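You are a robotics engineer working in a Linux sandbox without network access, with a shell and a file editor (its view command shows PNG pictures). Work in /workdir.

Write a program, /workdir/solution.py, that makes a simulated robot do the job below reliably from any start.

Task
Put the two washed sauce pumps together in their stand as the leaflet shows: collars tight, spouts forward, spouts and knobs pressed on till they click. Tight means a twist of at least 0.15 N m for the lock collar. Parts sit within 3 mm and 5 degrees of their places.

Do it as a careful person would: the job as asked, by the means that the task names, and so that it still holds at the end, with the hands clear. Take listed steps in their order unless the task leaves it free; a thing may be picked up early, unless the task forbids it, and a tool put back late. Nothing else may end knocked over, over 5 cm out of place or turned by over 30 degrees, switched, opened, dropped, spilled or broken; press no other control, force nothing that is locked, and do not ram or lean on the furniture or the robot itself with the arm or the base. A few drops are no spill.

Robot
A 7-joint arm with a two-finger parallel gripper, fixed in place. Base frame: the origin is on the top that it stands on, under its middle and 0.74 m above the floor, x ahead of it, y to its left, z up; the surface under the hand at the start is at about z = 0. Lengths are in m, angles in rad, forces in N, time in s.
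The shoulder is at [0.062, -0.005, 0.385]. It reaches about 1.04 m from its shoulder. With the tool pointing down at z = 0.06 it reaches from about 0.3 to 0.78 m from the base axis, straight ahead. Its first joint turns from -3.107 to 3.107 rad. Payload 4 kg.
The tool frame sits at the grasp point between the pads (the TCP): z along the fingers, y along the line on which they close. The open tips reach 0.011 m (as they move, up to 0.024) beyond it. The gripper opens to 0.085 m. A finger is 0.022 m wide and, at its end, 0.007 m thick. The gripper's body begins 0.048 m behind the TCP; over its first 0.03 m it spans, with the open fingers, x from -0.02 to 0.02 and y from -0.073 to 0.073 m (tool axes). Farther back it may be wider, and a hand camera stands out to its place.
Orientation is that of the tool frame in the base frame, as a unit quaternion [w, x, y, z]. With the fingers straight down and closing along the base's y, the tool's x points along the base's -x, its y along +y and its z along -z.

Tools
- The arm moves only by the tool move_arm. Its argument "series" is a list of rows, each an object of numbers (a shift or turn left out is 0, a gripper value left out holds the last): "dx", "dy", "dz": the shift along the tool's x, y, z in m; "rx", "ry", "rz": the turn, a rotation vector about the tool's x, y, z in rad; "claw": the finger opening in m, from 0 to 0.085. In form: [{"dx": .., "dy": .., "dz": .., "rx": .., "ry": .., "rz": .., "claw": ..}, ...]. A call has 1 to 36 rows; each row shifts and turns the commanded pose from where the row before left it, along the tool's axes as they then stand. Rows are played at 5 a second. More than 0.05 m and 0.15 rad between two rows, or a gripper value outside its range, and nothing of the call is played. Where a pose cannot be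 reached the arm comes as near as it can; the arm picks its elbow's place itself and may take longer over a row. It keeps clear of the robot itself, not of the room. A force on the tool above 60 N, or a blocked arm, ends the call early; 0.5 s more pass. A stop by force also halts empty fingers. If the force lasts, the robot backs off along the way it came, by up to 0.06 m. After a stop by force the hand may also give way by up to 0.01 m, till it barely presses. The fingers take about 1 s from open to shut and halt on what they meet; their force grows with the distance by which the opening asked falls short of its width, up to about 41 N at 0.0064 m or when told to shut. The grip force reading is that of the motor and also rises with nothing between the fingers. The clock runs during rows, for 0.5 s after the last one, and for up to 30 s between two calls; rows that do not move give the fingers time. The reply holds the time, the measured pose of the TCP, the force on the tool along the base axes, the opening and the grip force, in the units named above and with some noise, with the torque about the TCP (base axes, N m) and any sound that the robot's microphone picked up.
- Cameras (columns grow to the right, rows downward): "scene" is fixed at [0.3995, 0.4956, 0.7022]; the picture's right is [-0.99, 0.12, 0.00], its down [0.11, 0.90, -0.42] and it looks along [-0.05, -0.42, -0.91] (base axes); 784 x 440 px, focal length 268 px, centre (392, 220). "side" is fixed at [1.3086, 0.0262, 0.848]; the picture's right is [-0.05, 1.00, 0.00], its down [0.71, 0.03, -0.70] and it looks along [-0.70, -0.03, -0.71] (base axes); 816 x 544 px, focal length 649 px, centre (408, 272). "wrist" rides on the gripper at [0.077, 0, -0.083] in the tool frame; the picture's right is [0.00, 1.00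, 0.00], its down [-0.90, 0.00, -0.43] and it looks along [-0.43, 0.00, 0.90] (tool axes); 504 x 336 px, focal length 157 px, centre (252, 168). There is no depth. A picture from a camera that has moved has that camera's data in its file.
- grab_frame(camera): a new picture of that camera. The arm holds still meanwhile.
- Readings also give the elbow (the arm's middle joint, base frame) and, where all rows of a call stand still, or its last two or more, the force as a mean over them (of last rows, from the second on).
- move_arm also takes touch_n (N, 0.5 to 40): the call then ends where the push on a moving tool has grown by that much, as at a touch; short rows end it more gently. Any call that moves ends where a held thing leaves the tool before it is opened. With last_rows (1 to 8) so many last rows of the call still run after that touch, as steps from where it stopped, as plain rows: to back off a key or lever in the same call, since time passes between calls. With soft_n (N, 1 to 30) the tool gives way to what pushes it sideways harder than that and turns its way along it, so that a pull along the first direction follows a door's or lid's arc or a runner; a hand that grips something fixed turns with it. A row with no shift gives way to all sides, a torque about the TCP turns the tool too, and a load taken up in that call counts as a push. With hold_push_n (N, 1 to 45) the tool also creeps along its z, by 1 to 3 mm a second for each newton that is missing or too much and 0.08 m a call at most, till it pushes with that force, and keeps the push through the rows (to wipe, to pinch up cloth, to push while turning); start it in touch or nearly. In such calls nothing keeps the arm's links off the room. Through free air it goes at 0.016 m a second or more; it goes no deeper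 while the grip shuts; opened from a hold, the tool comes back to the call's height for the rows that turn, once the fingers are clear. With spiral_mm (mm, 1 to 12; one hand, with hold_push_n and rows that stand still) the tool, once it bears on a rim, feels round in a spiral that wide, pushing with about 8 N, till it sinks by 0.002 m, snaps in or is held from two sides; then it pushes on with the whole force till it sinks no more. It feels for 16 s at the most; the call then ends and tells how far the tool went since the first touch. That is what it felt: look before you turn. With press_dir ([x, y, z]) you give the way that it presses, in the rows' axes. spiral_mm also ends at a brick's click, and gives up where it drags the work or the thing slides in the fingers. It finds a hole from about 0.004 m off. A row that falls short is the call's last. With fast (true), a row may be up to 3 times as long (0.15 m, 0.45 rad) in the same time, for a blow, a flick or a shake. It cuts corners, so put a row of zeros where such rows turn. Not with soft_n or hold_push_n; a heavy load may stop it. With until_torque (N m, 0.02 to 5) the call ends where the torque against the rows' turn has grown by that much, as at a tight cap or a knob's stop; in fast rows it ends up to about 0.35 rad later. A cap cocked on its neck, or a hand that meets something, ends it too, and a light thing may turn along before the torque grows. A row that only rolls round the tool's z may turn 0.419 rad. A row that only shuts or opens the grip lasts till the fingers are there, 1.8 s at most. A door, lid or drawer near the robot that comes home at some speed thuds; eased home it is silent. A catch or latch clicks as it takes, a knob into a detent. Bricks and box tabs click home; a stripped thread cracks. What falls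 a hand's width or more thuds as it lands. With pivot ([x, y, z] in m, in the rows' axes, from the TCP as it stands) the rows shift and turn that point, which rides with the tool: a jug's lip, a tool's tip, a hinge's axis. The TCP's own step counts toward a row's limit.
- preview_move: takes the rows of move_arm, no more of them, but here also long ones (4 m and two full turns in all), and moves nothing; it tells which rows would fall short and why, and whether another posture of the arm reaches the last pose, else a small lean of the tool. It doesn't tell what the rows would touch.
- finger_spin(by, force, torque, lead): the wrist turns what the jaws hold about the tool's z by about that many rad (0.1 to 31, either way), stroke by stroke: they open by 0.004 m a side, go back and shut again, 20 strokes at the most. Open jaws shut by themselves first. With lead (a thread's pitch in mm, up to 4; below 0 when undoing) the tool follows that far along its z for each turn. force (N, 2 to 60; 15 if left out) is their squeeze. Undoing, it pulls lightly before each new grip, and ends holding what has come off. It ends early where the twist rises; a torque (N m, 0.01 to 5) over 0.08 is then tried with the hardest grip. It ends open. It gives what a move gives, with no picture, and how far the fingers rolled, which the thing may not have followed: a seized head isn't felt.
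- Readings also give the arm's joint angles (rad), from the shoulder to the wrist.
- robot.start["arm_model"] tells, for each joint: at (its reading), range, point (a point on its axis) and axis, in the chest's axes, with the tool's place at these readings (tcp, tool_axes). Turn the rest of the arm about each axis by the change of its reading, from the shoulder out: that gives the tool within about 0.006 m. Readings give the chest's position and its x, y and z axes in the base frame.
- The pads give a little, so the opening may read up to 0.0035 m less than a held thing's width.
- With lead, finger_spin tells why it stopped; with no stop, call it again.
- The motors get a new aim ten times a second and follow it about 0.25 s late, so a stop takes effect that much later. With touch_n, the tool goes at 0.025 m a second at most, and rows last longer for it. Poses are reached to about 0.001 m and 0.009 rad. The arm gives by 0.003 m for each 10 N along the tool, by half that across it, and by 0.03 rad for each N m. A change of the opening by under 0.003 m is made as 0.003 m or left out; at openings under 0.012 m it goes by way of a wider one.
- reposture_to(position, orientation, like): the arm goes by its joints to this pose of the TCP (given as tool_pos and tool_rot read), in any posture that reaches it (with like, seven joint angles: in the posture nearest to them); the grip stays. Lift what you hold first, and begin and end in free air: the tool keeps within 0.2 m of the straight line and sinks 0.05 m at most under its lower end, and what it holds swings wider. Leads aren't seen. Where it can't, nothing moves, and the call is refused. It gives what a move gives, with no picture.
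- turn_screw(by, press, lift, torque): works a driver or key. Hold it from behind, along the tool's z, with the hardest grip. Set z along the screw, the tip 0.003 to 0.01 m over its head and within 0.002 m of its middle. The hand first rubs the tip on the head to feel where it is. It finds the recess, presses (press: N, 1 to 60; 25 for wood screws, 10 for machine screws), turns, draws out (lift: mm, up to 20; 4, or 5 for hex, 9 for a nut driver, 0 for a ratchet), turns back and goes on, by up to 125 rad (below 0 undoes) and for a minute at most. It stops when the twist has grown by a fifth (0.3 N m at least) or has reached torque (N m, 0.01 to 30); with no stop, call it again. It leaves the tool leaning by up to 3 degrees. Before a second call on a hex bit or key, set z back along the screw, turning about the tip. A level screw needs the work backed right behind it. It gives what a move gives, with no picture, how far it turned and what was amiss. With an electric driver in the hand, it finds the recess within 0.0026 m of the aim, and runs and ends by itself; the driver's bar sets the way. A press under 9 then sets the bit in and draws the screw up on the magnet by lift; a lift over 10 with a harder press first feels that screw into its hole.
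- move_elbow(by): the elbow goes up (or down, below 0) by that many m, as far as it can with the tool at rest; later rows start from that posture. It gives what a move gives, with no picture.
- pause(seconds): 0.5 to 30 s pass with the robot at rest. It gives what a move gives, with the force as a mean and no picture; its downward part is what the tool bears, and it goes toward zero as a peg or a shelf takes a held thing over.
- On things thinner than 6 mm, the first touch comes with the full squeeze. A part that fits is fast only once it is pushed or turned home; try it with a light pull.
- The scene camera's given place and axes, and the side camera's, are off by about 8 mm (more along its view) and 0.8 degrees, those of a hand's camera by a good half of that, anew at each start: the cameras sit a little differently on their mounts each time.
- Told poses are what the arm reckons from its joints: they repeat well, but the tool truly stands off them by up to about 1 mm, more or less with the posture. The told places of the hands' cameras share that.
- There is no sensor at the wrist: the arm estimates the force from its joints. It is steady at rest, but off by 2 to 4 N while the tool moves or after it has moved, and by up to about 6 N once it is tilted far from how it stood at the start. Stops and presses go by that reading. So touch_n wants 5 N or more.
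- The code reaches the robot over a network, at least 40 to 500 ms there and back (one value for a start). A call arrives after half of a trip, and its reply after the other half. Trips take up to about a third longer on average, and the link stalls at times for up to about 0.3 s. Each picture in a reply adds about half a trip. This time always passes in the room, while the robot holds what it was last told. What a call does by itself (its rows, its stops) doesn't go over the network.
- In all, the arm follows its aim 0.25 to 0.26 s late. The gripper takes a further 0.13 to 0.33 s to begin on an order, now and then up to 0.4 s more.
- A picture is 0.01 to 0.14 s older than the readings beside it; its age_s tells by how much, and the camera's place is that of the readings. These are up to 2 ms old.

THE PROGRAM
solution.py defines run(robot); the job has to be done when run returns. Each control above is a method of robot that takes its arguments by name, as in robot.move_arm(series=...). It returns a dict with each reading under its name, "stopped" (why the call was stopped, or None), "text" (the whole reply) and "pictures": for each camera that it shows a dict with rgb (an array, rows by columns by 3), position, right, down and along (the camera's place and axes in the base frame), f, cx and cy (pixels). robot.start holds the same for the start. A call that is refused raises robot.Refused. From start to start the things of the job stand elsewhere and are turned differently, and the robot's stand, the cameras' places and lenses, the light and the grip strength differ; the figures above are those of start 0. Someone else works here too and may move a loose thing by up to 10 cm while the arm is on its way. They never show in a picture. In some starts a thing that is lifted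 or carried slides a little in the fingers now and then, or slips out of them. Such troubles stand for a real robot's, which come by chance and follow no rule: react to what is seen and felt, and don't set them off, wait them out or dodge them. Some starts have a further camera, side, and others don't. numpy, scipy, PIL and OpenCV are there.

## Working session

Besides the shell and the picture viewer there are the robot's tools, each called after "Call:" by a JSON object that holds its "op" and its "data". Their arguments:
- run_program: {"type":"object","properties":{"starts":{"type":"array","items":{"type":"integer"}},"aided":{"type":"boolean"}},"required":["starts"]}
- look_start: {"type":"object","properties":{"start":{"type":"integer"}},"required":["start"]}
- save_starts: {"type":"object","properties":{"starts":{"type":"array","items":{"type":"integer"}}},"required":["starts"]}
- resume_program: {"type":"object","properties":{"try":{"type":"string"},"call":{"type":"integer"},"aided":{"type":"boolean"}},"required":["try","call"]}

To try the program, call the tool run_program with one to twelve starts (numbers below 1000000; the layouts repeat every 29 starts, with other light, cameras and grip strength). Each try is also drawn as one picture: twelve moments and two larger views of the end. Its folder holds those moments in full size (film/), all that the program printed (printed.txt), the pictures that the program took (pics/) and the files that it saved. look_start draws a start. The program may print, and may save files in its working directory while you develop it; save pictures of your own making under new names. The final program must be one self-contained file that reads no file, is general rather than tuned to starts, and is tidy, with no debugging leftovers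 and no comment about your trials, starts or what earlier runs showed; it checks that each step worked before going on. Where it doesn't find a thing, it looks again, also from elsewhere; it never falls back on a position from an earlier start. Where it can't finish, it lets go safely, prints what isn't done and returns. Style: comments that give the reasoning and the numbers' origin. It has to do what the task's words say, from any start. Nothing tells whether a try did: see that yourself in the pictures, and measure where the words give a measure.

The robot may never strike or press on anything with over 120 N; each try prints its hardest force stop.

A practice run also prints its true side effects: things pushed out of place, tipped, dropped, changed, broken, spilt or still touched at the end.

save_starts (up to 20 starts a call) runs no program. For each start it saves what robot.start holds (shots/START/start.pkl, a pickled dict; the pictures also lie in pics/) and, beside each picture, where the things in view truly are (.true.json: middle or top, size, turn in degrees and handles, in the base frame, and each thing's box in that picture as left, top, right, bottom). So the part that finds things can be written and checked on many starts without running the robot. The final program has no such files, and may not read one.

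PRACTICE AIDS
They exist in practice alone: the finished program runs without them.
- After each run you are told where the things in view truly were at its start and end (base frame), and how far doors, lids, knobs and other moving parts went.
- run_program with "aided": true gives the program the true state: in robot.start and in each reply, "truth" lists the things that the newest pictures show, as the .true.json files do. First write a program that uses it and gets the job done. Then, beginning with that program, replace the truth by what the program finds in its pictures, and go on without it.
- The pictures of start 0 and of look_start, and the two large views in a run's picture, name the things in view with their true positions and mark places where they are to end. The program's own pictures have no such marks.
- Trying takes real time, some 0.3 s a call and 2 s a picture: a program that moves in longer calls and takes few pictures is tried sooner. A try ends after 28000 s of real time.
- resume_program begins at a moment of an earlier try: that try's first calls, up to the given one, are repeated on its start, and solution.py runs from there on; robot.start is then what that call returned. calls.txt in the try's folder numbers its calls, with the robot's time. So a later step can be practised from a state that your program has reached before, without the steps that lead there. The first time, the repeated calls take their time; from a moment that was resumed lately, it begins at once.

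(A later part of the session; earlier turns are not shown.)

```bash
cd /workdir && wc -l src/*.py && cat src/k_job.py
```

```text
   100 src/a_base.py
   168 src/b_shape.py
   304 src/c_models.py
   323 src/d_vision.py
   234 src/e_arm.py
   250 src/f_room.py
   350 src/g_find.py
   106 src/h_survey.py
   323 src/i_grasp.py
   337 src/j_handle.py
   405 src/k_job.py
  2900 total


# ---------------------------------------------------------------------------
# The job, in the leaflet's order.
# ---------------------------------------------------------------------------

NECK, NIPPLE = -17, 32
# How each part sits, in mm in the frame of the cover: x, the height of its foot, from how far
# above that it can touch what is there already, its play to each side, and from how far up it
# finds its seat by itself.
FITTINGS = {
    JAR: (0, -18, 39, 2.5, 0),
    COVER: (0, 0, 90, 1.5, 0),
    # No finger fits into the bore: the ball is let go in its mouth, and runs down to its seat.
    BALL: (NECK, 108, 2, 3.0, 0),
    PLUNGER: (NECK, 28, 82, 0.8, 0),
    COLLAR: (NECK, 101, 64, 1.2, 0),
    RING: (NECK, 115, 50, 0.8, 2.5),
    RED_KNOB: (NECK, 157, 8, 0.8, 0),
    YELLOW_KNOB: (NECK, 157, 8, 0.8, 0),
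    VALVE: (NIPPLE, 94, 8.7, 1.0, 0),
    SPOUT: (NIPPLE, 95, 21, 0.8, 0),
}
ON_THE_ROD = (COLLAR, RING, RED_KNOB, YELLOW_KNOB)
# The collar goes down by this much on its thread, whose pitch is 2.5 mm.
THREAD = 4 * MM
# Push fits take up to 45 N. The robot stops by itself at 60 N.
PUSHES = (32, 45, 52)
# What is pushed home while it is still held. A valve is only snug, and doesn't click.
PUSHED_HOME = {SPOUT: PUSHES, VALVE: (18,)}


class Pump:
    """One bay of the stand, and the parts that are mounted in it."""

    def __init__(self, room, stand, y, knob):
        self.room, self.stand, self.knob = room, stand, knob
        self.bay = flat(0, y, 8 * MM)
        self.parts, self.offsets = {}, {}

    def place(self, kind):
        x, z, entry, play, slack = np.array(FITTINGS[kind]) * MM
        if kind is JAR:
            return Place(self.stand, self.bay, entry, play)
        if kind is COVER:
            jar = self.parts[JAR]
            forward = np.pi * (jar.T[:3, 0] @ self.stand.T[:3, 0] < 0)
            return Place(jar, flat(0, 0, -FITTINGS[JAR][1] * MM, forward), entry, play)
        return Place(self.parts[COVER], flat(x, 0, z), entry, play, slack, 4 * MM * (kind is not BALL),
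                     self.parts[PLUNGER] if kind in ON_THE_ROD else None, kind is SPOUT)

    def measure(self):
        """Look at the pump after it was touched, which may have shifted it in its bay."""
        room = self.room
        views = [room.snap()]
        point = apply(self.stand.T @ self.bay, EZ * 0.12)
        with contextlib.suppress(Trouble):
            views.append(room.look_at(point, 0.19, self.stand.T[:3, :3] @ (EZ + 0.5 * EX), views,
                                      self.parts.get(COVER)))
        if COVER in self.parts:
            fit(self.parts[COVER], views, room.others(), spread(3, 0.5, 0.2, 3), COARSE)
        for kind, offset in self.offsets.items():
            self.parts[kind].T = self.parts[COVER].T @ offset
        if PLUNGER in self.parts:
            fit(self.parts[PLUNGER], views, room.others(), spread(0.4, 0.3, 0.7, 1))
        return views

    def accept(self, thing, offset=None):
        """Count a part as mounted; from now on it goes with the cover."""
        offset = self.seat_of(thing) if offset is None else offset
        thing.mounted, self.parts[thing.kind] = True, thing
        if thing.kind is COVER:
            self.offsets[JAR] = inv(offset)
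        elif thing.kind is not JAR:
            self.offsets[thing.kind] = offset
            thing.T = self.parts[COVER].T @ offset

    def seat_of(self, thing):
        """Where a mounted thing sits in its host's frame; a spout may still point aside."""
        place = self.place(thing.kind)
        return place.offset @ turn(EZ, yaw_of(inv(place.T) @ thing.T) * (thing.kind is SPOUT))

    def sits(self, thing):
        """Whether a thing's pose is that of its place. Small parts show their lean poorly, but
        can't lean much without standing high."""
        kind, T = thing.kind, self.place(thing.kind).host.T @ self.seat_of(thing)
        askew = min(gap(T @ like, thing.T)[1] for like in likenesses(kind)) if kind.turns else tilt_of(thing.T)
        allowed = 8 * DEG if kind is SPOUT else max(4 * DEG, 4 * MM / kind.radius)
        return norm(thing.middle - apply(T, kind.middle)) < 5 * MM and askew < allowed

    def lost_within(self, kind, radius):
        """Whether a part of that kind went missing so near over its place."""
        room = self.room
        return (kind in missing_parts(room) and kind in room.lost
                and norm((room.lost[kind] - self.place(kind).T[:3, 3])[:2]) < radius)

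    def choose(self, kind):
        """The loose part to take next. One that went missing is looked for first, lest it be in the way."""
        room, place = self.room, self.place(kind)
        if kind in missing_parts(room):
            try:
                hunt(room, kind, [place.T])
            except Trouble:
                if not room.loose(kind) or self.lost_within(kind, 0.05):
                    raise
        return min(room.loose(kind), key=lambda t: t.failures + norm(t.middle - place.T[:3, 3])
                   - 9 * (distance_between(t, place.host) < 5 * MM))

    def bring(self, kind):
        """Take a loose part of that kind to its place; by way of a rest if no one grip does it."""
        room, place, thing = self.room, self.place(kind), self.choose(kind)
        thing.failures += 1
        for _ in range(5):
            inspect(room, thing)
            if self.sits(thing):
                return thing
            plan = reach_for(room, self.ways(thing, place))
            if plan is None:
                make_room(room, thing)
                continue
            take(room, thing, plan)
            set_down(room, plan.place, plan.release, PUSHED_HOME.get(kind, ()) if plan.wish is place else ())
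            if plan.wish is place:
                return thing
            thing.failures = 0
        raise Trouble(f'the {kind.name} could not be brought to its place')

    def ways(self, thing, place):
        """Plans that take a thing to its place, or to a rest on the way there; the easiest first."""
        room, kind = self.room, thing.kind
        yield from itertools.islice(itertools.takewhile(lambda plan: plan.cost < REGRIP + 2,
                                                        plans(room, thing, [place])), 4)
        if kind is SPOUT:
            # It may also go onto its nipple turned aside, where there is room for any grip.
            aside = [place.after(turn(EZ, angle * DEG), firm=False, beyond=0) for angle in range(-75, 76, 15)]
            ready = vacant(room, thing, peg_places(room) + aside)
        else:
            ready = open_places(room, thing, UPRIGHT)
        ready = list(leading_to(room, thing, ready, [place]))
        # Where the hand can't get at it the right way, it first has to be laid down another way.
        lying = [rest for rest in all_rests(room, thing) if tilt_of(rest.T) > DEG]
        yield from sure_plans(room, thing, [place, *ready, *leading_to(room, thing, lying, ready)])

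    def mount(self, kind):
        """Put a part in its place, and see that it is there."""
        if kind is BALL:
            # One that slipped right over the bore has most likely fallen in.
            self.check_ball(None if self.lost_within(BALL, 10 * MM) else self.bring(BALL))
        else:
            self.check(self.bring(kind))

    def check(self, thing):
        """Look whether a part sits in its place; a click has already told that of a push fit."""
        room, kind = self.room, thing.kind
        views, others = self.measure(), room.others(thing)
        thing.T, thing.views = swivelled(kind, thing.T, views, others), views
        fit(thing, views, others, spread(2, 3, 2, 3), COARSE)
        if kind is JAR:
            find_mouth(room, thing)
        if not (room.arm.clicked and kind in (SPOUT, self.knob)):
            if belief(thing, views, others) < 0.25:
                room.lose(thing)
                raise Trouble(f'the {kind.name} is not seen in its place')
            if not self.sits(thing):
                raise Trouble(f'the {kind.name} does not sit right')
        self.accept(thing)

    def check_ball(self, ball):
        """The bore is too dark to see into. The ball is in if it isn't seen anywhere round the pump."""
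        room, point = self.room, self.place(BALL).T[:3, 3]
        room.things = room.others(ball)
        room.lost.pop(BALL, None)
        views = self.measure()
        stray = find_near(room, BALL, point, views, 0.16)
        room.things.append(stray or Thing(BALL, np.eye(4)))
        if stray:
            raise Trouble('the ball missed the bore')
        self.accept(room.things[-1], flat(NECK * MM, 0, 6 * MM))

    def come_over(self, height, opening):
        """Go to just above an upright pose on the pump's axis, with the fingers' tips at that
        height in the cover's frame; gives the pose."""
        room = self.room
        point = apply(self.parts[COVER].T, (NECK * MM, 0, height))
        tools = [pose(point, rot(spin * EZ) @ DOWN) for spin in SPINS]
        start = room.arm.chart()
        for tool in sorted(tools, key=lambda T: strain(T) + 0.3 * travel_cost(start, T))[:8]:
            way = room.way_to(backed(tool, BACK_OFF), opening)
            if way and room.arm.can_follow(way + [tool]):
                room.go(way, opening)
                return tool
        raise Trouble('the hand could not get over the pump')

    def collar_height(self, views):
        """How far the collar stands above where it is tight."""
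        collar, cover = self.parts[COLLAR], self.parts[COVER]
        fit(collar, views, self.room.others(), spread(0.5, 3, 0.5, 1), COARSE)
        return (inv(cover.T) @ collar.T)[2, 3] - FITTINGS[COLLAR][1] * MM + THREAD

    def tighten(self):
        """Screw the collar down with twice the twist that counts as tight."""
        room, arm, width = self.room, self.room.arm, COLLAR.holds[0][2]
        # The tips stay 5 mm above the collar's foot, and so clear of the nipple as they go round.
        tool = self.come_over(self.offsets[COLLAR][2, 3] + 5 * MM + tip_reach(width), width + 16 * MM)
        close_on(room, tool, width)
        for _ in range(2):
            tight = arm.spin(by=15, force=20, torque=0.35, lead=2.5)
            if arm.stop:
                break
        arm.jaws(width + 20 * MM)
        left_at = arm.T
        arm.follow([backed(arm.T, BACK_OFF + 0.01)], stride=0.02)
        high = self.collar_height(self.measure())
        self.offsets[COLLAR] = flat(NECK * MM, 0, FITTINGS[COLLAR][1] * MM - THREAD + max(high, 0) * (high > 2 * MM))
        if tight and high > 2 * MM:
            # It has jammed before its seat: back it off by a turn, to start the thread anew.
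            close_on(room, self.come_over((inv(self.parts[COVER].T) @ left_at)[2, 3], width + 16 * MM), width)
            arm.spin(by=-6, force=30, lead=-2.5)
            arm.jaws(width + 16 * MM)
            arm.follow([backed(arm.T, BACK_OFF + 0.01)], stride=0.02)
        if not tight or high > 2 * MM:
            raise Trouble('the collar is not tight on its seat')

    def centre(self):
        """Screwing and pressing drag the pump about in its bay. Slide it back to the middle."""
        room, arm, cover = self.room, self.room.arm, self.parts[COVER]
        home = Place(self.stand, self.bay @ up(-FITTINGS[JAR][1] * MM))
        for _ in range(2):
            goal = shifted(home.T, EZ * (cover.T[2, 3] - home.T[2, 3]))
            if norm((goal - cover.T)[:2, 3]) < 1.5 * MM and abs(wrap(yaw_of(goal) - yaw_of(cover.T))) < 2 * DEG:
                return
            stay = [Place(cover, np.eye(4), -HOVER, firm=True)]
            plan = reach_for(room, plans(room, cover, stay, 0, along=self.parts[JAR]))
            if plan is None:
                return
            close_on(room, plan.tool, plan.hold[2])
            motion = flat(*goal[:3, 3], yaw_of(goal)) @ inv(flat(*cover.T[:3, 3], yaw_of(cover.T)))
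            target = motion @ plan.tool
            # The jar lags by its play under the cover: go a little beyond, and come back.
            beyond = shifted(target, unit((goal - cover.T)[:3, 3]) * 0.7 * MM)
            arm.play([blend(arm.T, beyond, 0.5), beyond, beyond, target])
            arm.settle(target)
            arm.jaws(plan.opening)
            arm.follow([backed(arm.T, BACK_OFF)], stride=0.02)
            cover.T = goal
            self.measure()

    def press_knob(self):
        """The knob takes more force than the pads hold by friction, so the shut tips push it."""
        arm = self.room.arm
        if not arm.clicked:
            top = self.offsets[self.knob][2, 3] + self.knob.points[:, 2].max()
            tool = self.come_over(top + tip_reach(0), 0.0)
            arm.follow([backed(tool, 8 * MM)], stride=0.02)
            arm.settle(backed(tool, 5 * MM))
            if arm.feel(backed(tool, -6 * MM), 7):
                arm.press(PUSHES)
            arm.follow([backed(tool, BACK_OFF)], stride=0.02)
        if not arm.clicked:
            raise Trouble('the knob did not click')

    def fit_spout(self):
        """The spout goes on forward and is pushed home at once, if there is a grip for that.
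        Otherwise it goes on pointing aside, and is turned afterwards."""
        def done():
            return self.room.arm.clicked and abs(yaw_of(self.offsets[SPOUT])) < 3.5 * DEG

        if SPOUT not in self.parts:
            self.mount(SPOUT)
        if not done():
            self.turn_spout()
        if not done():
            raise Trouble('the spout is not forward and clicked on')

    def turn_spout(self):
        """Take the spout by its tube and turn it forward. A loose one binds on its nipple, which
        is 7 mm high: it is lifted off that, though not off the valve, and then pushed home."""
        room, arm, spout = self.room, self.room.arm, self.parts[SPOUT]
        place = dataclasses.replace(self.place(SPOUT), entry=0 if arm.clicked else 11 * MM)
        axis, angle = pose(place.T[:3, 3]), yaw_of(inv(spout.T) @ place.T)
        swing = np.array([up(place.entry) @ axis @ turn(EZ, a) @ inv(axis) for a in np.linspace(0, angle, 10)])
        obstacles = room.obstacles(spout)

        def free(plan):
            return all(np.isfinite(strain(T)) and obstacles.hand_room(T, plan.hold[2]) > MM for T in swing @ plan.tool)

        grips = plans(room, spout, [dataclasses.replace(place, entry=-HOVER, play=0)], 0)
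        plan = reach_for(room, filter(free, itertools.islice(grips, 40)))
        if plan is None:
            raise Trouble('no grip on the spout was found')
        if arm.clicked:
            close_on(room, plan.tool, plan.hold[2])
            arm.follow(swing @ plan.tool)
            arm.settle(swing[-1] @ plan.tool)
            arm.jaws(plan.release)
            arm.follow([backed(arm.T, BACK_OFF)], stride=0.02)
        else:
            del self.parts[SPOUT], self.offsets[SPOUT]
            spout.mounted = spout.level = False
            take(room, spout, plan, place.entry)
            arm.follow(swing @ plan.tool)
            if work_in(room, place, *take_aim(room, place)) < SEATED:
                arm.press(PUSHES)
            let_go(room, plan.release)
        self.check(spout)

    def steps(self):
        """The leaflet's pictures 2 to 10, each as named steps."""
        def mounting(kind):
            return f'{kind.name} in place', functools.partial(self.mount, kind)

        return [[mounting(JAR)], [mounting(COVER)], [mounting(BALL)], [mounting(PLUNGER)],
                [mounting(COLLAR), ('collar tight', self.tighten), ('centred', self.centre)],
                [mounting(RING)], [mounting(self.knob), ('knob pressed on', self.press_knob)],
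                [mounting(VALVE)], [('spout forward and pressed on', self.fit_spout)],
                [('centred at the end', self.centre)]]


def clear_round_stand(room, pumps):
    """Once the pumps stand, the hand may not get at a small part right beside them. Such a part
    is laid aside while the stand is still empty."""
    stand, order = pumps[0].stand, list(FITTINGS)
    for thing in room.others():
        if thing.kind in order[2:] and distance_between(thing, stand) < 0.05:
            done = order[:order.index(thing.kind)]
            built = [Thing(kind, stand.T @ pump.bay @ flat(x * MM, 0, (z - FITTINGS[JAR][1]) * MM))
                     for pump in pumps for kind, (x, z, *_) in FITTINGS.items() if kind in done]
            later = easiest_lift(room, thing, [t for t in room.things if t.kind not in done] + built)
            # Where it would only be awkward later, that doesn't call for moving other things now.
            for _ in range(4 * (later > 3)):
                if move_aside(room, thing, all_rests(room, thing)) or np.isfinite(later):
                    break
                make_room(room, thing)


def recover(room, trouble):
    """Leave the hand empty, and out from between things."""
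    arm = room.arm
    if room.held and not isinstance(trouble, Slipped):
        try:
            put_aside(room)
        except Trouble as more:
            trouble = more
    if room.held and not isinstance(trouble, Slipped):
        # No way back: lower it to whatever is beneath.
        with contextlib.suppress(Trouble):
            arm.feel(shifted(arm.T, -EZ * arm.T[2, 3]), 7)
    if room.held:
        thing, room.held = room.held, None
        thing.T = arm.T @ room.in_hand
        room.lose(thing)
    if arm.shut:
        with contextlib.suppress(Trouble):
            arm.jaws(min(max(arm.width + 10 * MM, 0.02), 0.085))
    with contextlib.suppress(Trouble):
        for _ in range(4):
            if room.obstacles().hand_room(arm.T, arm.width) < 10 * MM:
                arm.follow([backed(arm.T, 0.03)], stride=0.02)
        if isinstance(trouble, Tangled):
            room.untangle()


def persevere(room, action, tries):
    """Carry out a step, and after trouble start it anew. Gives the last trouble if it never worked."""
    while True:
        try:
            action()
            return None
        except Trouble as trouble:
            recover(room, trouble)
            # A search of the whole bench is thorough; two in vain are enough.
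            tries -= 4 if isinstance(trouble, Missing) else 1
            if tries <= 0:
                return trouble
            print(f'Trying again, as {trouble}.')


def assemble(room, pumps):
    """Do each picture of the leaflet for both pumps. Gives what is left undone."""
    persevere(room, functools.partial(clear_round_stand, room, pumps), 3)
    steps = [(pump, *step) for picture in zip(*(pump.steps() for pump in pumps))
             for pump, some in zip(pumps, picture) for step in some]
    for number, (_, _, action) in enumerate(steps):
        trouble = persevere(room, action, 7)
        if trouble:
            return [f'{name} ({pump.knob.name} pump)' for pump, name, _ in steps[number:]], trouble
    return [], None


def run(robot):
    room = Room(robot)
    undone, trouble = ['all steps'], persevere(room, functools.partial(survey, room), 3)
    if trouble is None:
        stand = room.of(STAND)[0]
        undone, trouble = assemble(room, [Pump(room, stand, room.ketchup, RED_KNOB),
                                          Pump(room, stand, -room.ketchup, YELLOW_KNOB)])
    # Leave the hand open, and higher than anything on the bench.
    with contextlib.suppress(Trouble):
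        here = room.arm.chart()
        room.arm.follow(chart_line(here, at_height(here, max(here[2], 0.36))))
        room.arm.jaws(0.085)
    if undone:
        print(f'Stopped, as {trouble}. Not done: {", ".join(undone)}.')
    else:
        print('Both pumps are assembled.')
```

```bash
cd /workdir && cat src/i_grasp.py
```

```text
# ---------------------------------------------------------------------------
# Choosing a grip that suits both where a part lies and where it is to go.
# ---------------------------------------------------------------------------

SPINS = np.arange(24) * 15 * DEG
# The hand comes in and backs off along its axis by this much, and lifts a part by that much:
# enough to draw a cover out of its holder, which is 33 mm deep.
BACK_OFF, LIFT = 55 * MM, 45 * MM
# A part waits this far above its host while the camera looks past it.
HOVER = 35 * MM


@dataclasses.dataclass(eq=False)
class Place:
    """Where a part is to be set down: a pose in the frame of its host."""

    host: Thing
    offset: np.ndarray
    entry: float = 0.0    # from how far above that pose the two can touch
    play: float = 0.0     # the room to each side on the way in; 0 on open ground
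    slack: float = 0.0    # how far above that pose the part may be let go
    beyond: float = 4 * MM  # how far the hand aims past it; that is enough to make a touch of 7 N
    guide: Thing = None   # a rod that the part has to be threaded on first
    firm: bool = False    # whether only the kind's first hold will do
    onward: float = 0.0   # if the part only waits here: the cost of the rest of the way
    goals: tuple = ()     # and the places that it may go on to

    @property
    def T(self):
        return self.host.T @ self.offset

    @property
    def shallow(self):
        return 5 * MM < self.entry < 10 * MM

    def after(self, motion, **changes):
        return dataclasses.replace(self, offset=self.offset @ motion, **changes)


def likenesses(kind):
    """The turns of a part, in its own frame, that change nothing."""
    return [turn(EZ, angle) for angle in SPINS[::24 // (kind.turns or 24)]]


def alike(kind, T):
    """All poses that a part may be taken to have: a ball has no axis, and a ring no top."""
    poses = [T @ like for like in likenesses(kind)]
    if kind is BALL:
        poses += [turned(kind, P, rot(lean * DEG * P[:3, 1])) for P in poses for lean in (-40, -20, 20, 40)]
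    if kind is RING and tilt_of(T) > 60 * DEG:
        poses += [turned(kind, P, rot(np.pi * P[:3, 0])) for P in poses]
    return np.array(poses)


def backed(T, by):
    return T @ up(-by)


class Grips:
    """All ways to hold a kind: tool poses in its frame, their holds, and what speaks against each.
    For a cramped spot they are tried in finer steps, and out to the very edge of the pads."""

    def __init__(self, kind, cramped):
        self.kind, self.fitting, rows = kind, {}, []
        pitches = np.arange(0, 360, 5) * DEG if cramped else SPINS
        for hold in kind.holds:
            a, b, width, closing, cost = hold
            axis, length, tip = unit(b - a), norm(b - a), tip_reach(width)
            if closing is None:
                sides = [rot(axis * spin) @ EY for spin in (SPINS if kind.turns else SPINS[:1])]
            else:
                sides = [closing, -closing]
            # What is thin and lies low has to be pinched by a corner of the pads: the steps are finer.
            thin = 5 * MM < width < 25 * MM and kind is not PLUNGER
            asides = (0, -4, 4, -6, 6, -8, 8) if thin else (0, -7, 7)
            depths = np.arange(-3, 13, 1.5) if thin else (-6, -3, 0, 3, 5, 7, 10, 14)
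            # Rubber still holds a round thing a millimetre short of its widest place.
            brink = 3.5 * MM * (cramped and thin and closing is None)
            asides += (-10, 10, -11.5, 11.5) * bool(brink)
            for pitch, aside, deep in itertools.product(pitches, asides, depths):
                # The hold's line in the plane of the pads, which are 22 mm wide and 37 mm long.
                middle = np.array([aside * MM, 0, tip - deep * MM])
                line = middle + np.outer(np.linspace(-0.5, 0.5, 21) * length, rot(-pitch * EY) @ -EZ)
                line = line[(np.abs(line[:, 0]) < 11 * MM + brink) & (line[:, 2] < tip + brink)
                            & (line[:, 2] > tip - 37 * MM)]
                contact = length * len(line) / 21
                if contact < min(5 * MM, 0.99 * length):
                    continue
                margin = min(11 * MM - abs(line[:, 0].mean()), tip - line[:, 2].mean())
                if margin + brink < 2.4 * MM:
                    continue
                against = (cost + 2.5 * max(1 - contact / min(length, 14 * MM), 0)
                           + 2.5 * max(1 - margin / (6 * MM), 0) + 0.03 * abs(aside))
                for y in sides:
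                    R = np.array([np.cross(y, -axis), y, -axis]).T @ rot(pitch * EY)
                    rows.append((pose((a + b) / 2 - R @ middle, R), hold, against))
        self.T, self.cost = np.array([row[0] for row in rows]), np.array([row[2] for row in rows])
        self.holds = [row[1] for row in rows]
        self.width = np.array([hold[2] for hold in self.holds])
        self.firm = np.array([hold is kind.holds[0] for hold in self.holds])

    def room(self, k, gap, back=0.0):
        """How far the part is from the hand, opened by gap on each side and backed off."""
        if (k, gap, back) not in self.fitting:
            P = apply(inv(backed(self.T[k], back)), self.kind.points)
            self.fitting[k, gap, back] = hand(round((self.width[k] + 2 * gap) / MM)).distance(P).min()
        return self.fitting[k, gap, back]


grips_of = functools.lru_cache(maxsize=None)(Grips)


# Balls that lie within the hand (x, y, z, radius): a quick way to rule out most poses.
HAND_CORE = np.array([(0, 0, -139, 47), (0, 0, -258, 58), (0, 0, -67, 23), (0, 46, -67, 23), (0, -46, -67, 23),
                      (85, 0, -95, 16), (60, 29, -150, 20), (60, -29, -150, 20), (-45, 0, -95, 15)]) * MM


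def awkwardness(tools, width, rise, obstacles):
    """What speaks against tool poses that have to be reached from that much higher up."""
    lean = 1 + tools[..., 2, 2]
    # The fingers' lowest corner has to stay above the table; at 80 degrees of lean the hand does not.
    low = (tools[..., 2, 3] + tools[..., 2, 2] * tip_reach(width) - np.abs(tools[..., 2, 0]) * 11 * MM
           - np.abs(tools[..., 2, 1]) * (width / 2 + 10 * MM))
    low -= ground_under(tools[..., :3, 3] + tools[..., :3, 2] * tip_reach(width)[:, None], obstacles.things)
    cost = np.where((low < MM) | (lean > 0.85), np.inf, 6 * lean)
    there = tools[np.isfinite(cost)]
    raised, back = there.copy(), there.copy()
    raised[:, 2, 3] += rise
    back[:, :3, 3] -= BACK_OFF * there[:, :3, 2]
    cost[np.isfinite(cost)] += np.max([strain(T) for T in (there, raised, back)], 0)
    for *centre, radius in HAND_CORE:
        P = tools[np.isfinite(cost)][:, :3] @ (*centre, 1)
        hit = np.minimum(P[:, 2], obstacles.from_wall(P)) < radius
        hit |= np.isfinite(obstacles.tree.query(P, distance_upper_bound=radius)[0])
        cost[np.isfinite(cost)] += np.where(hit, np.inf, 0)
    return cost


def place_costs(grips, place, obstacles, usable=True):
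    """What speaks against each grip at a place."""
    usable = usable & (grips.firm | (not place.firm))
    cost = np.full(len(grips.T), np.inf)
    cost[usable] = place.onward + awkwardness(shifted(place.T, EZ * place.slack) @ grips.T[usable],
                                              grips.width[usable], place.entry + HOVER, obstacles)
    return cost


def free_gap(grips, k, tool, obstacles, gaps, rise=0.0):
    """The widest of these gaps beside a part with which the hand is free at a pose and on its
    way to or from there; None if there is none."""
    width = grips.width[k]

    def free(T, opening, needed):
        return obstacles.hand_room(T, opening, enough=needed + MM) >= needed

    if not all(free(shifted(tool, EZ * h), width, 1.2 * MM) for h in np.arange(0, rise + MM, 15 * MM)):
        return None
    for gap in gaps:
        gap = min(gap, (0.085 - width) / 2)
        if free(tool, width + gap, 1.2 * MM) and all(
                free(backed(tool, back), width + 2 * gap, (1.2 + 50 * back) * MM)
                and grips.room(k, gap, back) > min(gap - MM, 2 * MM) for back in np.arange(4) * BACK_OFF / 3):
            return gap
    return None


PICK_GAPS, RELEASE_GAPS = (11 * MM, 7 * MM, 4 * MM), (6 * MM, 3 * MM)


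@dataclasses.dataclass
class Plan:
    """One grip that takes a part from where it lies to a place."""

    cost: float
    hold: tuple
    part: np.ndarray    # the pose that the part is taken to have
    tool: np.ndarray    # the tool's pose on it
    opening: float      # of the fingers, as they come in
    release: float      # and as they leave
    wish: Place         # the place as it was asked for
    place: Place        # the same, turned as suits the grip


def plans(room, thing, wishes, lift=LIFT, start=None, along=None):
    """Ways to lift a thing and bring it to any of these places in one grip, the easiest first.
    start is a pose to reckon from instead of its present one, along a thing that goes with it."""
    kind, grips, obstacles = thing.kind, grips_of(thing.kind, thing.cramped), room.obstacles(thing, along)
    parts = alike(kind, thing.T if start is None else start)
    places = [wish.after(like) for wish in wishes for like in likenesses(kind)]
    if not places:
        return
    # All else being equal, the hand should have to turn but little from where it is.
    pick_cost = np.array([awkwardness(tools, grips.width, lift, obstacles)
                          + 0.1 * (3 - np.sum(tools[:, :3, :3] * room.arm.T[:3, :3], (1, 2)))
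                          for tools in (part @ grips.T for part in parts)])
    place_cost = np.array([place_costs(grips, place, obstacles, np.isfinite(pick_cost.min(0))) for place in places])
    for place, cost in zip(places, place_cost):
        # The camera should see the host, with no tall neighbour in between.
        if place.play:
            mouth = apply(place.T, EZ * (place.entry + 2 * MM))
            eyes = (place.T @ grips.T[np.isfinite(cost)])[:, :3] @ (*LENS, 1) + EZ * (place.entry + HOVER)
            for other in room.others(thing, place.host, place.guide):
                if other.mounted and norm(other.middle - mouth) < 0.15:
                    back = inv(other.T)
                    cost[np.isfinite(cost)] += 1.5 * other.kind.hides(apply(back, eyes), apply(back, mouth), 0)
    pick_order, place_order = pick_cost.argsort(0), place_cost.argsort(0)
    near_pick = obstacles.around(parts[0, :3, 3], 0.52)

    @functools.lru_cache(maxsize=None)
    def pick_gap(k, i):
        return free_gap(grips, k, parts[i] @ grips.T[k], near_pick, PICK_GAPS, lift)

    @functools.lru_cache(maxsize=None)
    def release_gap(k, j):
        tool = shifted(places[j].T, EZ * places[j].slack) @ grips.T[k]
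        return free_gap(grips, k, tool, obstacles, RELEASE_GAPS, places[j].entry + HOVER)

    def enter(k, a, b):
        if a < len(parts) and b < len(places):
            cost = grips.cost[k] + pick_cost[pick_order[a, k], k] + place_cost[place_order[b, k], k]
            if np.isfinite(cost):
                heapq.heappush(queue, (cost, k, a, b, False))

    # The costly checks are made only for the most promising grip at a time.
    queue = []
    for k in range(len(grips.T)):
        enter(k, 0, 0)
    for _ in range(12000):
        if not queue:
            return
        cost, k, a, b, checked = heapq.heappop(queue)
        i, j = pick_order[a, k], place_order[b, k]
        if checked:
            openings = grips.width[k] + 2 * np.array([pick_gap(k, i), release_gap(k, j)])
            pick, over = (T @ grips.T[k] for T in (parts[i], shifted(places[j].T, EZ * (places[j].entry + HOVER))))
            if not lift or route(to_chart(shifted(pick, EZ * lift)), over, obstacles, grips.width[k],
                                 (kind, inv(grips.T[k]))):
                yield Plan(cost, grips.holds[k], parts[i], pick, *openings,
                           wishes[j * len(wishes) // len(places)], places[j])
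            enter(k, a + 1, b)
        elif grips.room(k, 0.6 * MM) < 0:
            continue
        elif pick_gap(k, i) is None:
            enter(k, a + 1, b)
        elif release_gap(k, j) is None:
            enter(k, a, b + 1)
        else:
            narrow = max(PICK_GAPS[0] - pick_gap(k, i), 0) + max(RELEASE_GAPS[0] - release_gap(k, j), 0)
            heapq.heappush(queue, (cost + 0.2 * narrow / MM, k, a, b, True))


# Setting a part down and taking it anew costs as much as a rather awkward grip.
REGRIP = 5


def leading_to(room, thing, rests, goals):
    """Those of the rests from which one grip seems to take a thing to any of the goals, each
    with the cost of that."""
    kind, grips, obstacles = thing.kind, grips_of(thing.kind, thing.cramped), room.obstacles(thing)
    ahead = np.min([place_costs(grips, goal.after(like), obstacles) + grips.cost
                    for goal in goals for like in likenesses(kind)], 0, initial=np.inf)
    usable = np.isfinite(ahead)
    for rest in rests if usable.any() else ():
        tools = alike(kind, rest.T)[:, None] @ grips.T[usable]
        cost = awkwardness(tools, grips.width[usable], LIFT, obstacles) + ahead[usable]
        if np.isfinite(cost).any():
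            yield dataclasses.replace(rest, onward=rest.onward + REGRIP + cost.min(), goals=goals)


def sure_plans(room, thing, places):
    """A few plans for each of the places, but for a rest only if the way on is really free."""
    places = list(places)
    for _ in range(14):
        some = list(itertools.islice(plans(room, thing, places), 3))
        if not some:
            return
        wish = some[0].wish
        places.remove(wish)
        if not wish.goals or next(plans(room, thing, wish.goals, start=wish.T), None):
            yield from (plan for plan in some if plan.wish is wish)


def open_places(room, thing, down):
    """Where a thing may be set down for a new grip: the roomiest spot on each mat, and a roomy
    one on the bare table that is in easy reach."""
    kind, others, stand = thing.kind, room.others(thing), room.of(STAND)[0]
    rest = resting(kind, np.array(down, float))
    wide = norm(apply(rest, kind.points)[:, :2]).max()
    headings = SPINS[:1] if kind.turns == 0 and abs(down[2]) > 0.99 else SPINS[::2]
    points = np.vstack([apply(t.T, t.kind.points) for t in others])
    places = []
    for host in [t for t in others if t.kind in MAT_PLACES] + [stand]:
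        # In steps of 20 mm; on the table they end well short of its front edge and of other jobs.
        xs, ys, z = (range(-9, 9), range(-22, 24), 0.0) if host is stand else (range(-4, 6), range(-3, 4), MAT_TOP)
        spots = np.array([(0.02 * x, 0.02 * y, z) for x in xs for y in ys])
        world = apply(host.T, spots)[:, :2]
        clear = cKDTree(points[points[:, 2] > z + 2 * MM, :2]).query(world)[0] - wide
        best = np.argmax(np.minimum(clear, 0.05) - 0.15 * np.abs(norm(world) - 0.48) if host is stand else clear)
        places += [Place(host, flat(*spots[best], heading) @ rest, slack=2 * MM * (kind.radius < 30 * MM),
                         onward=float(host is stand)) for heading in headings if clear[best] > 8 * MM]
    return places


def peg_places(room):
    """A spout can't stand; it waits on one of the mat's pegs, which are 13 mm high."""
    mat = room.of(PARTS_MAT)[0]
    return [Place(mat, flat(x * MM, y * MM, MAT_TOP, heading), 13 * MM, 0.9 * MM, 2.5 * MM)
            for x, y in SPOUT_PEGS for heading in SPINS]


def vacant(room, thing, places):
    """Those of the places where the thing would be clear of all but its host."""
    return [place for place in places
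            if all(overlap(Thing(thing.kind, place.T), other) < -3 * MM
                   for other in room.others(thing, place.host) if not (other.kind is VALVE and other.mounted))]


def all_rests(room, thing):
    """Everywhere that a thing can wait, in any way that it can lie."""
    rests = [rest for down in thing.kind.rests + thing.kind.falls for rest in open_places(room, thing, down)]
    return rests + (vacant(room, thing, peg_places(room)) if thing.kind is SPOUT else [])
```

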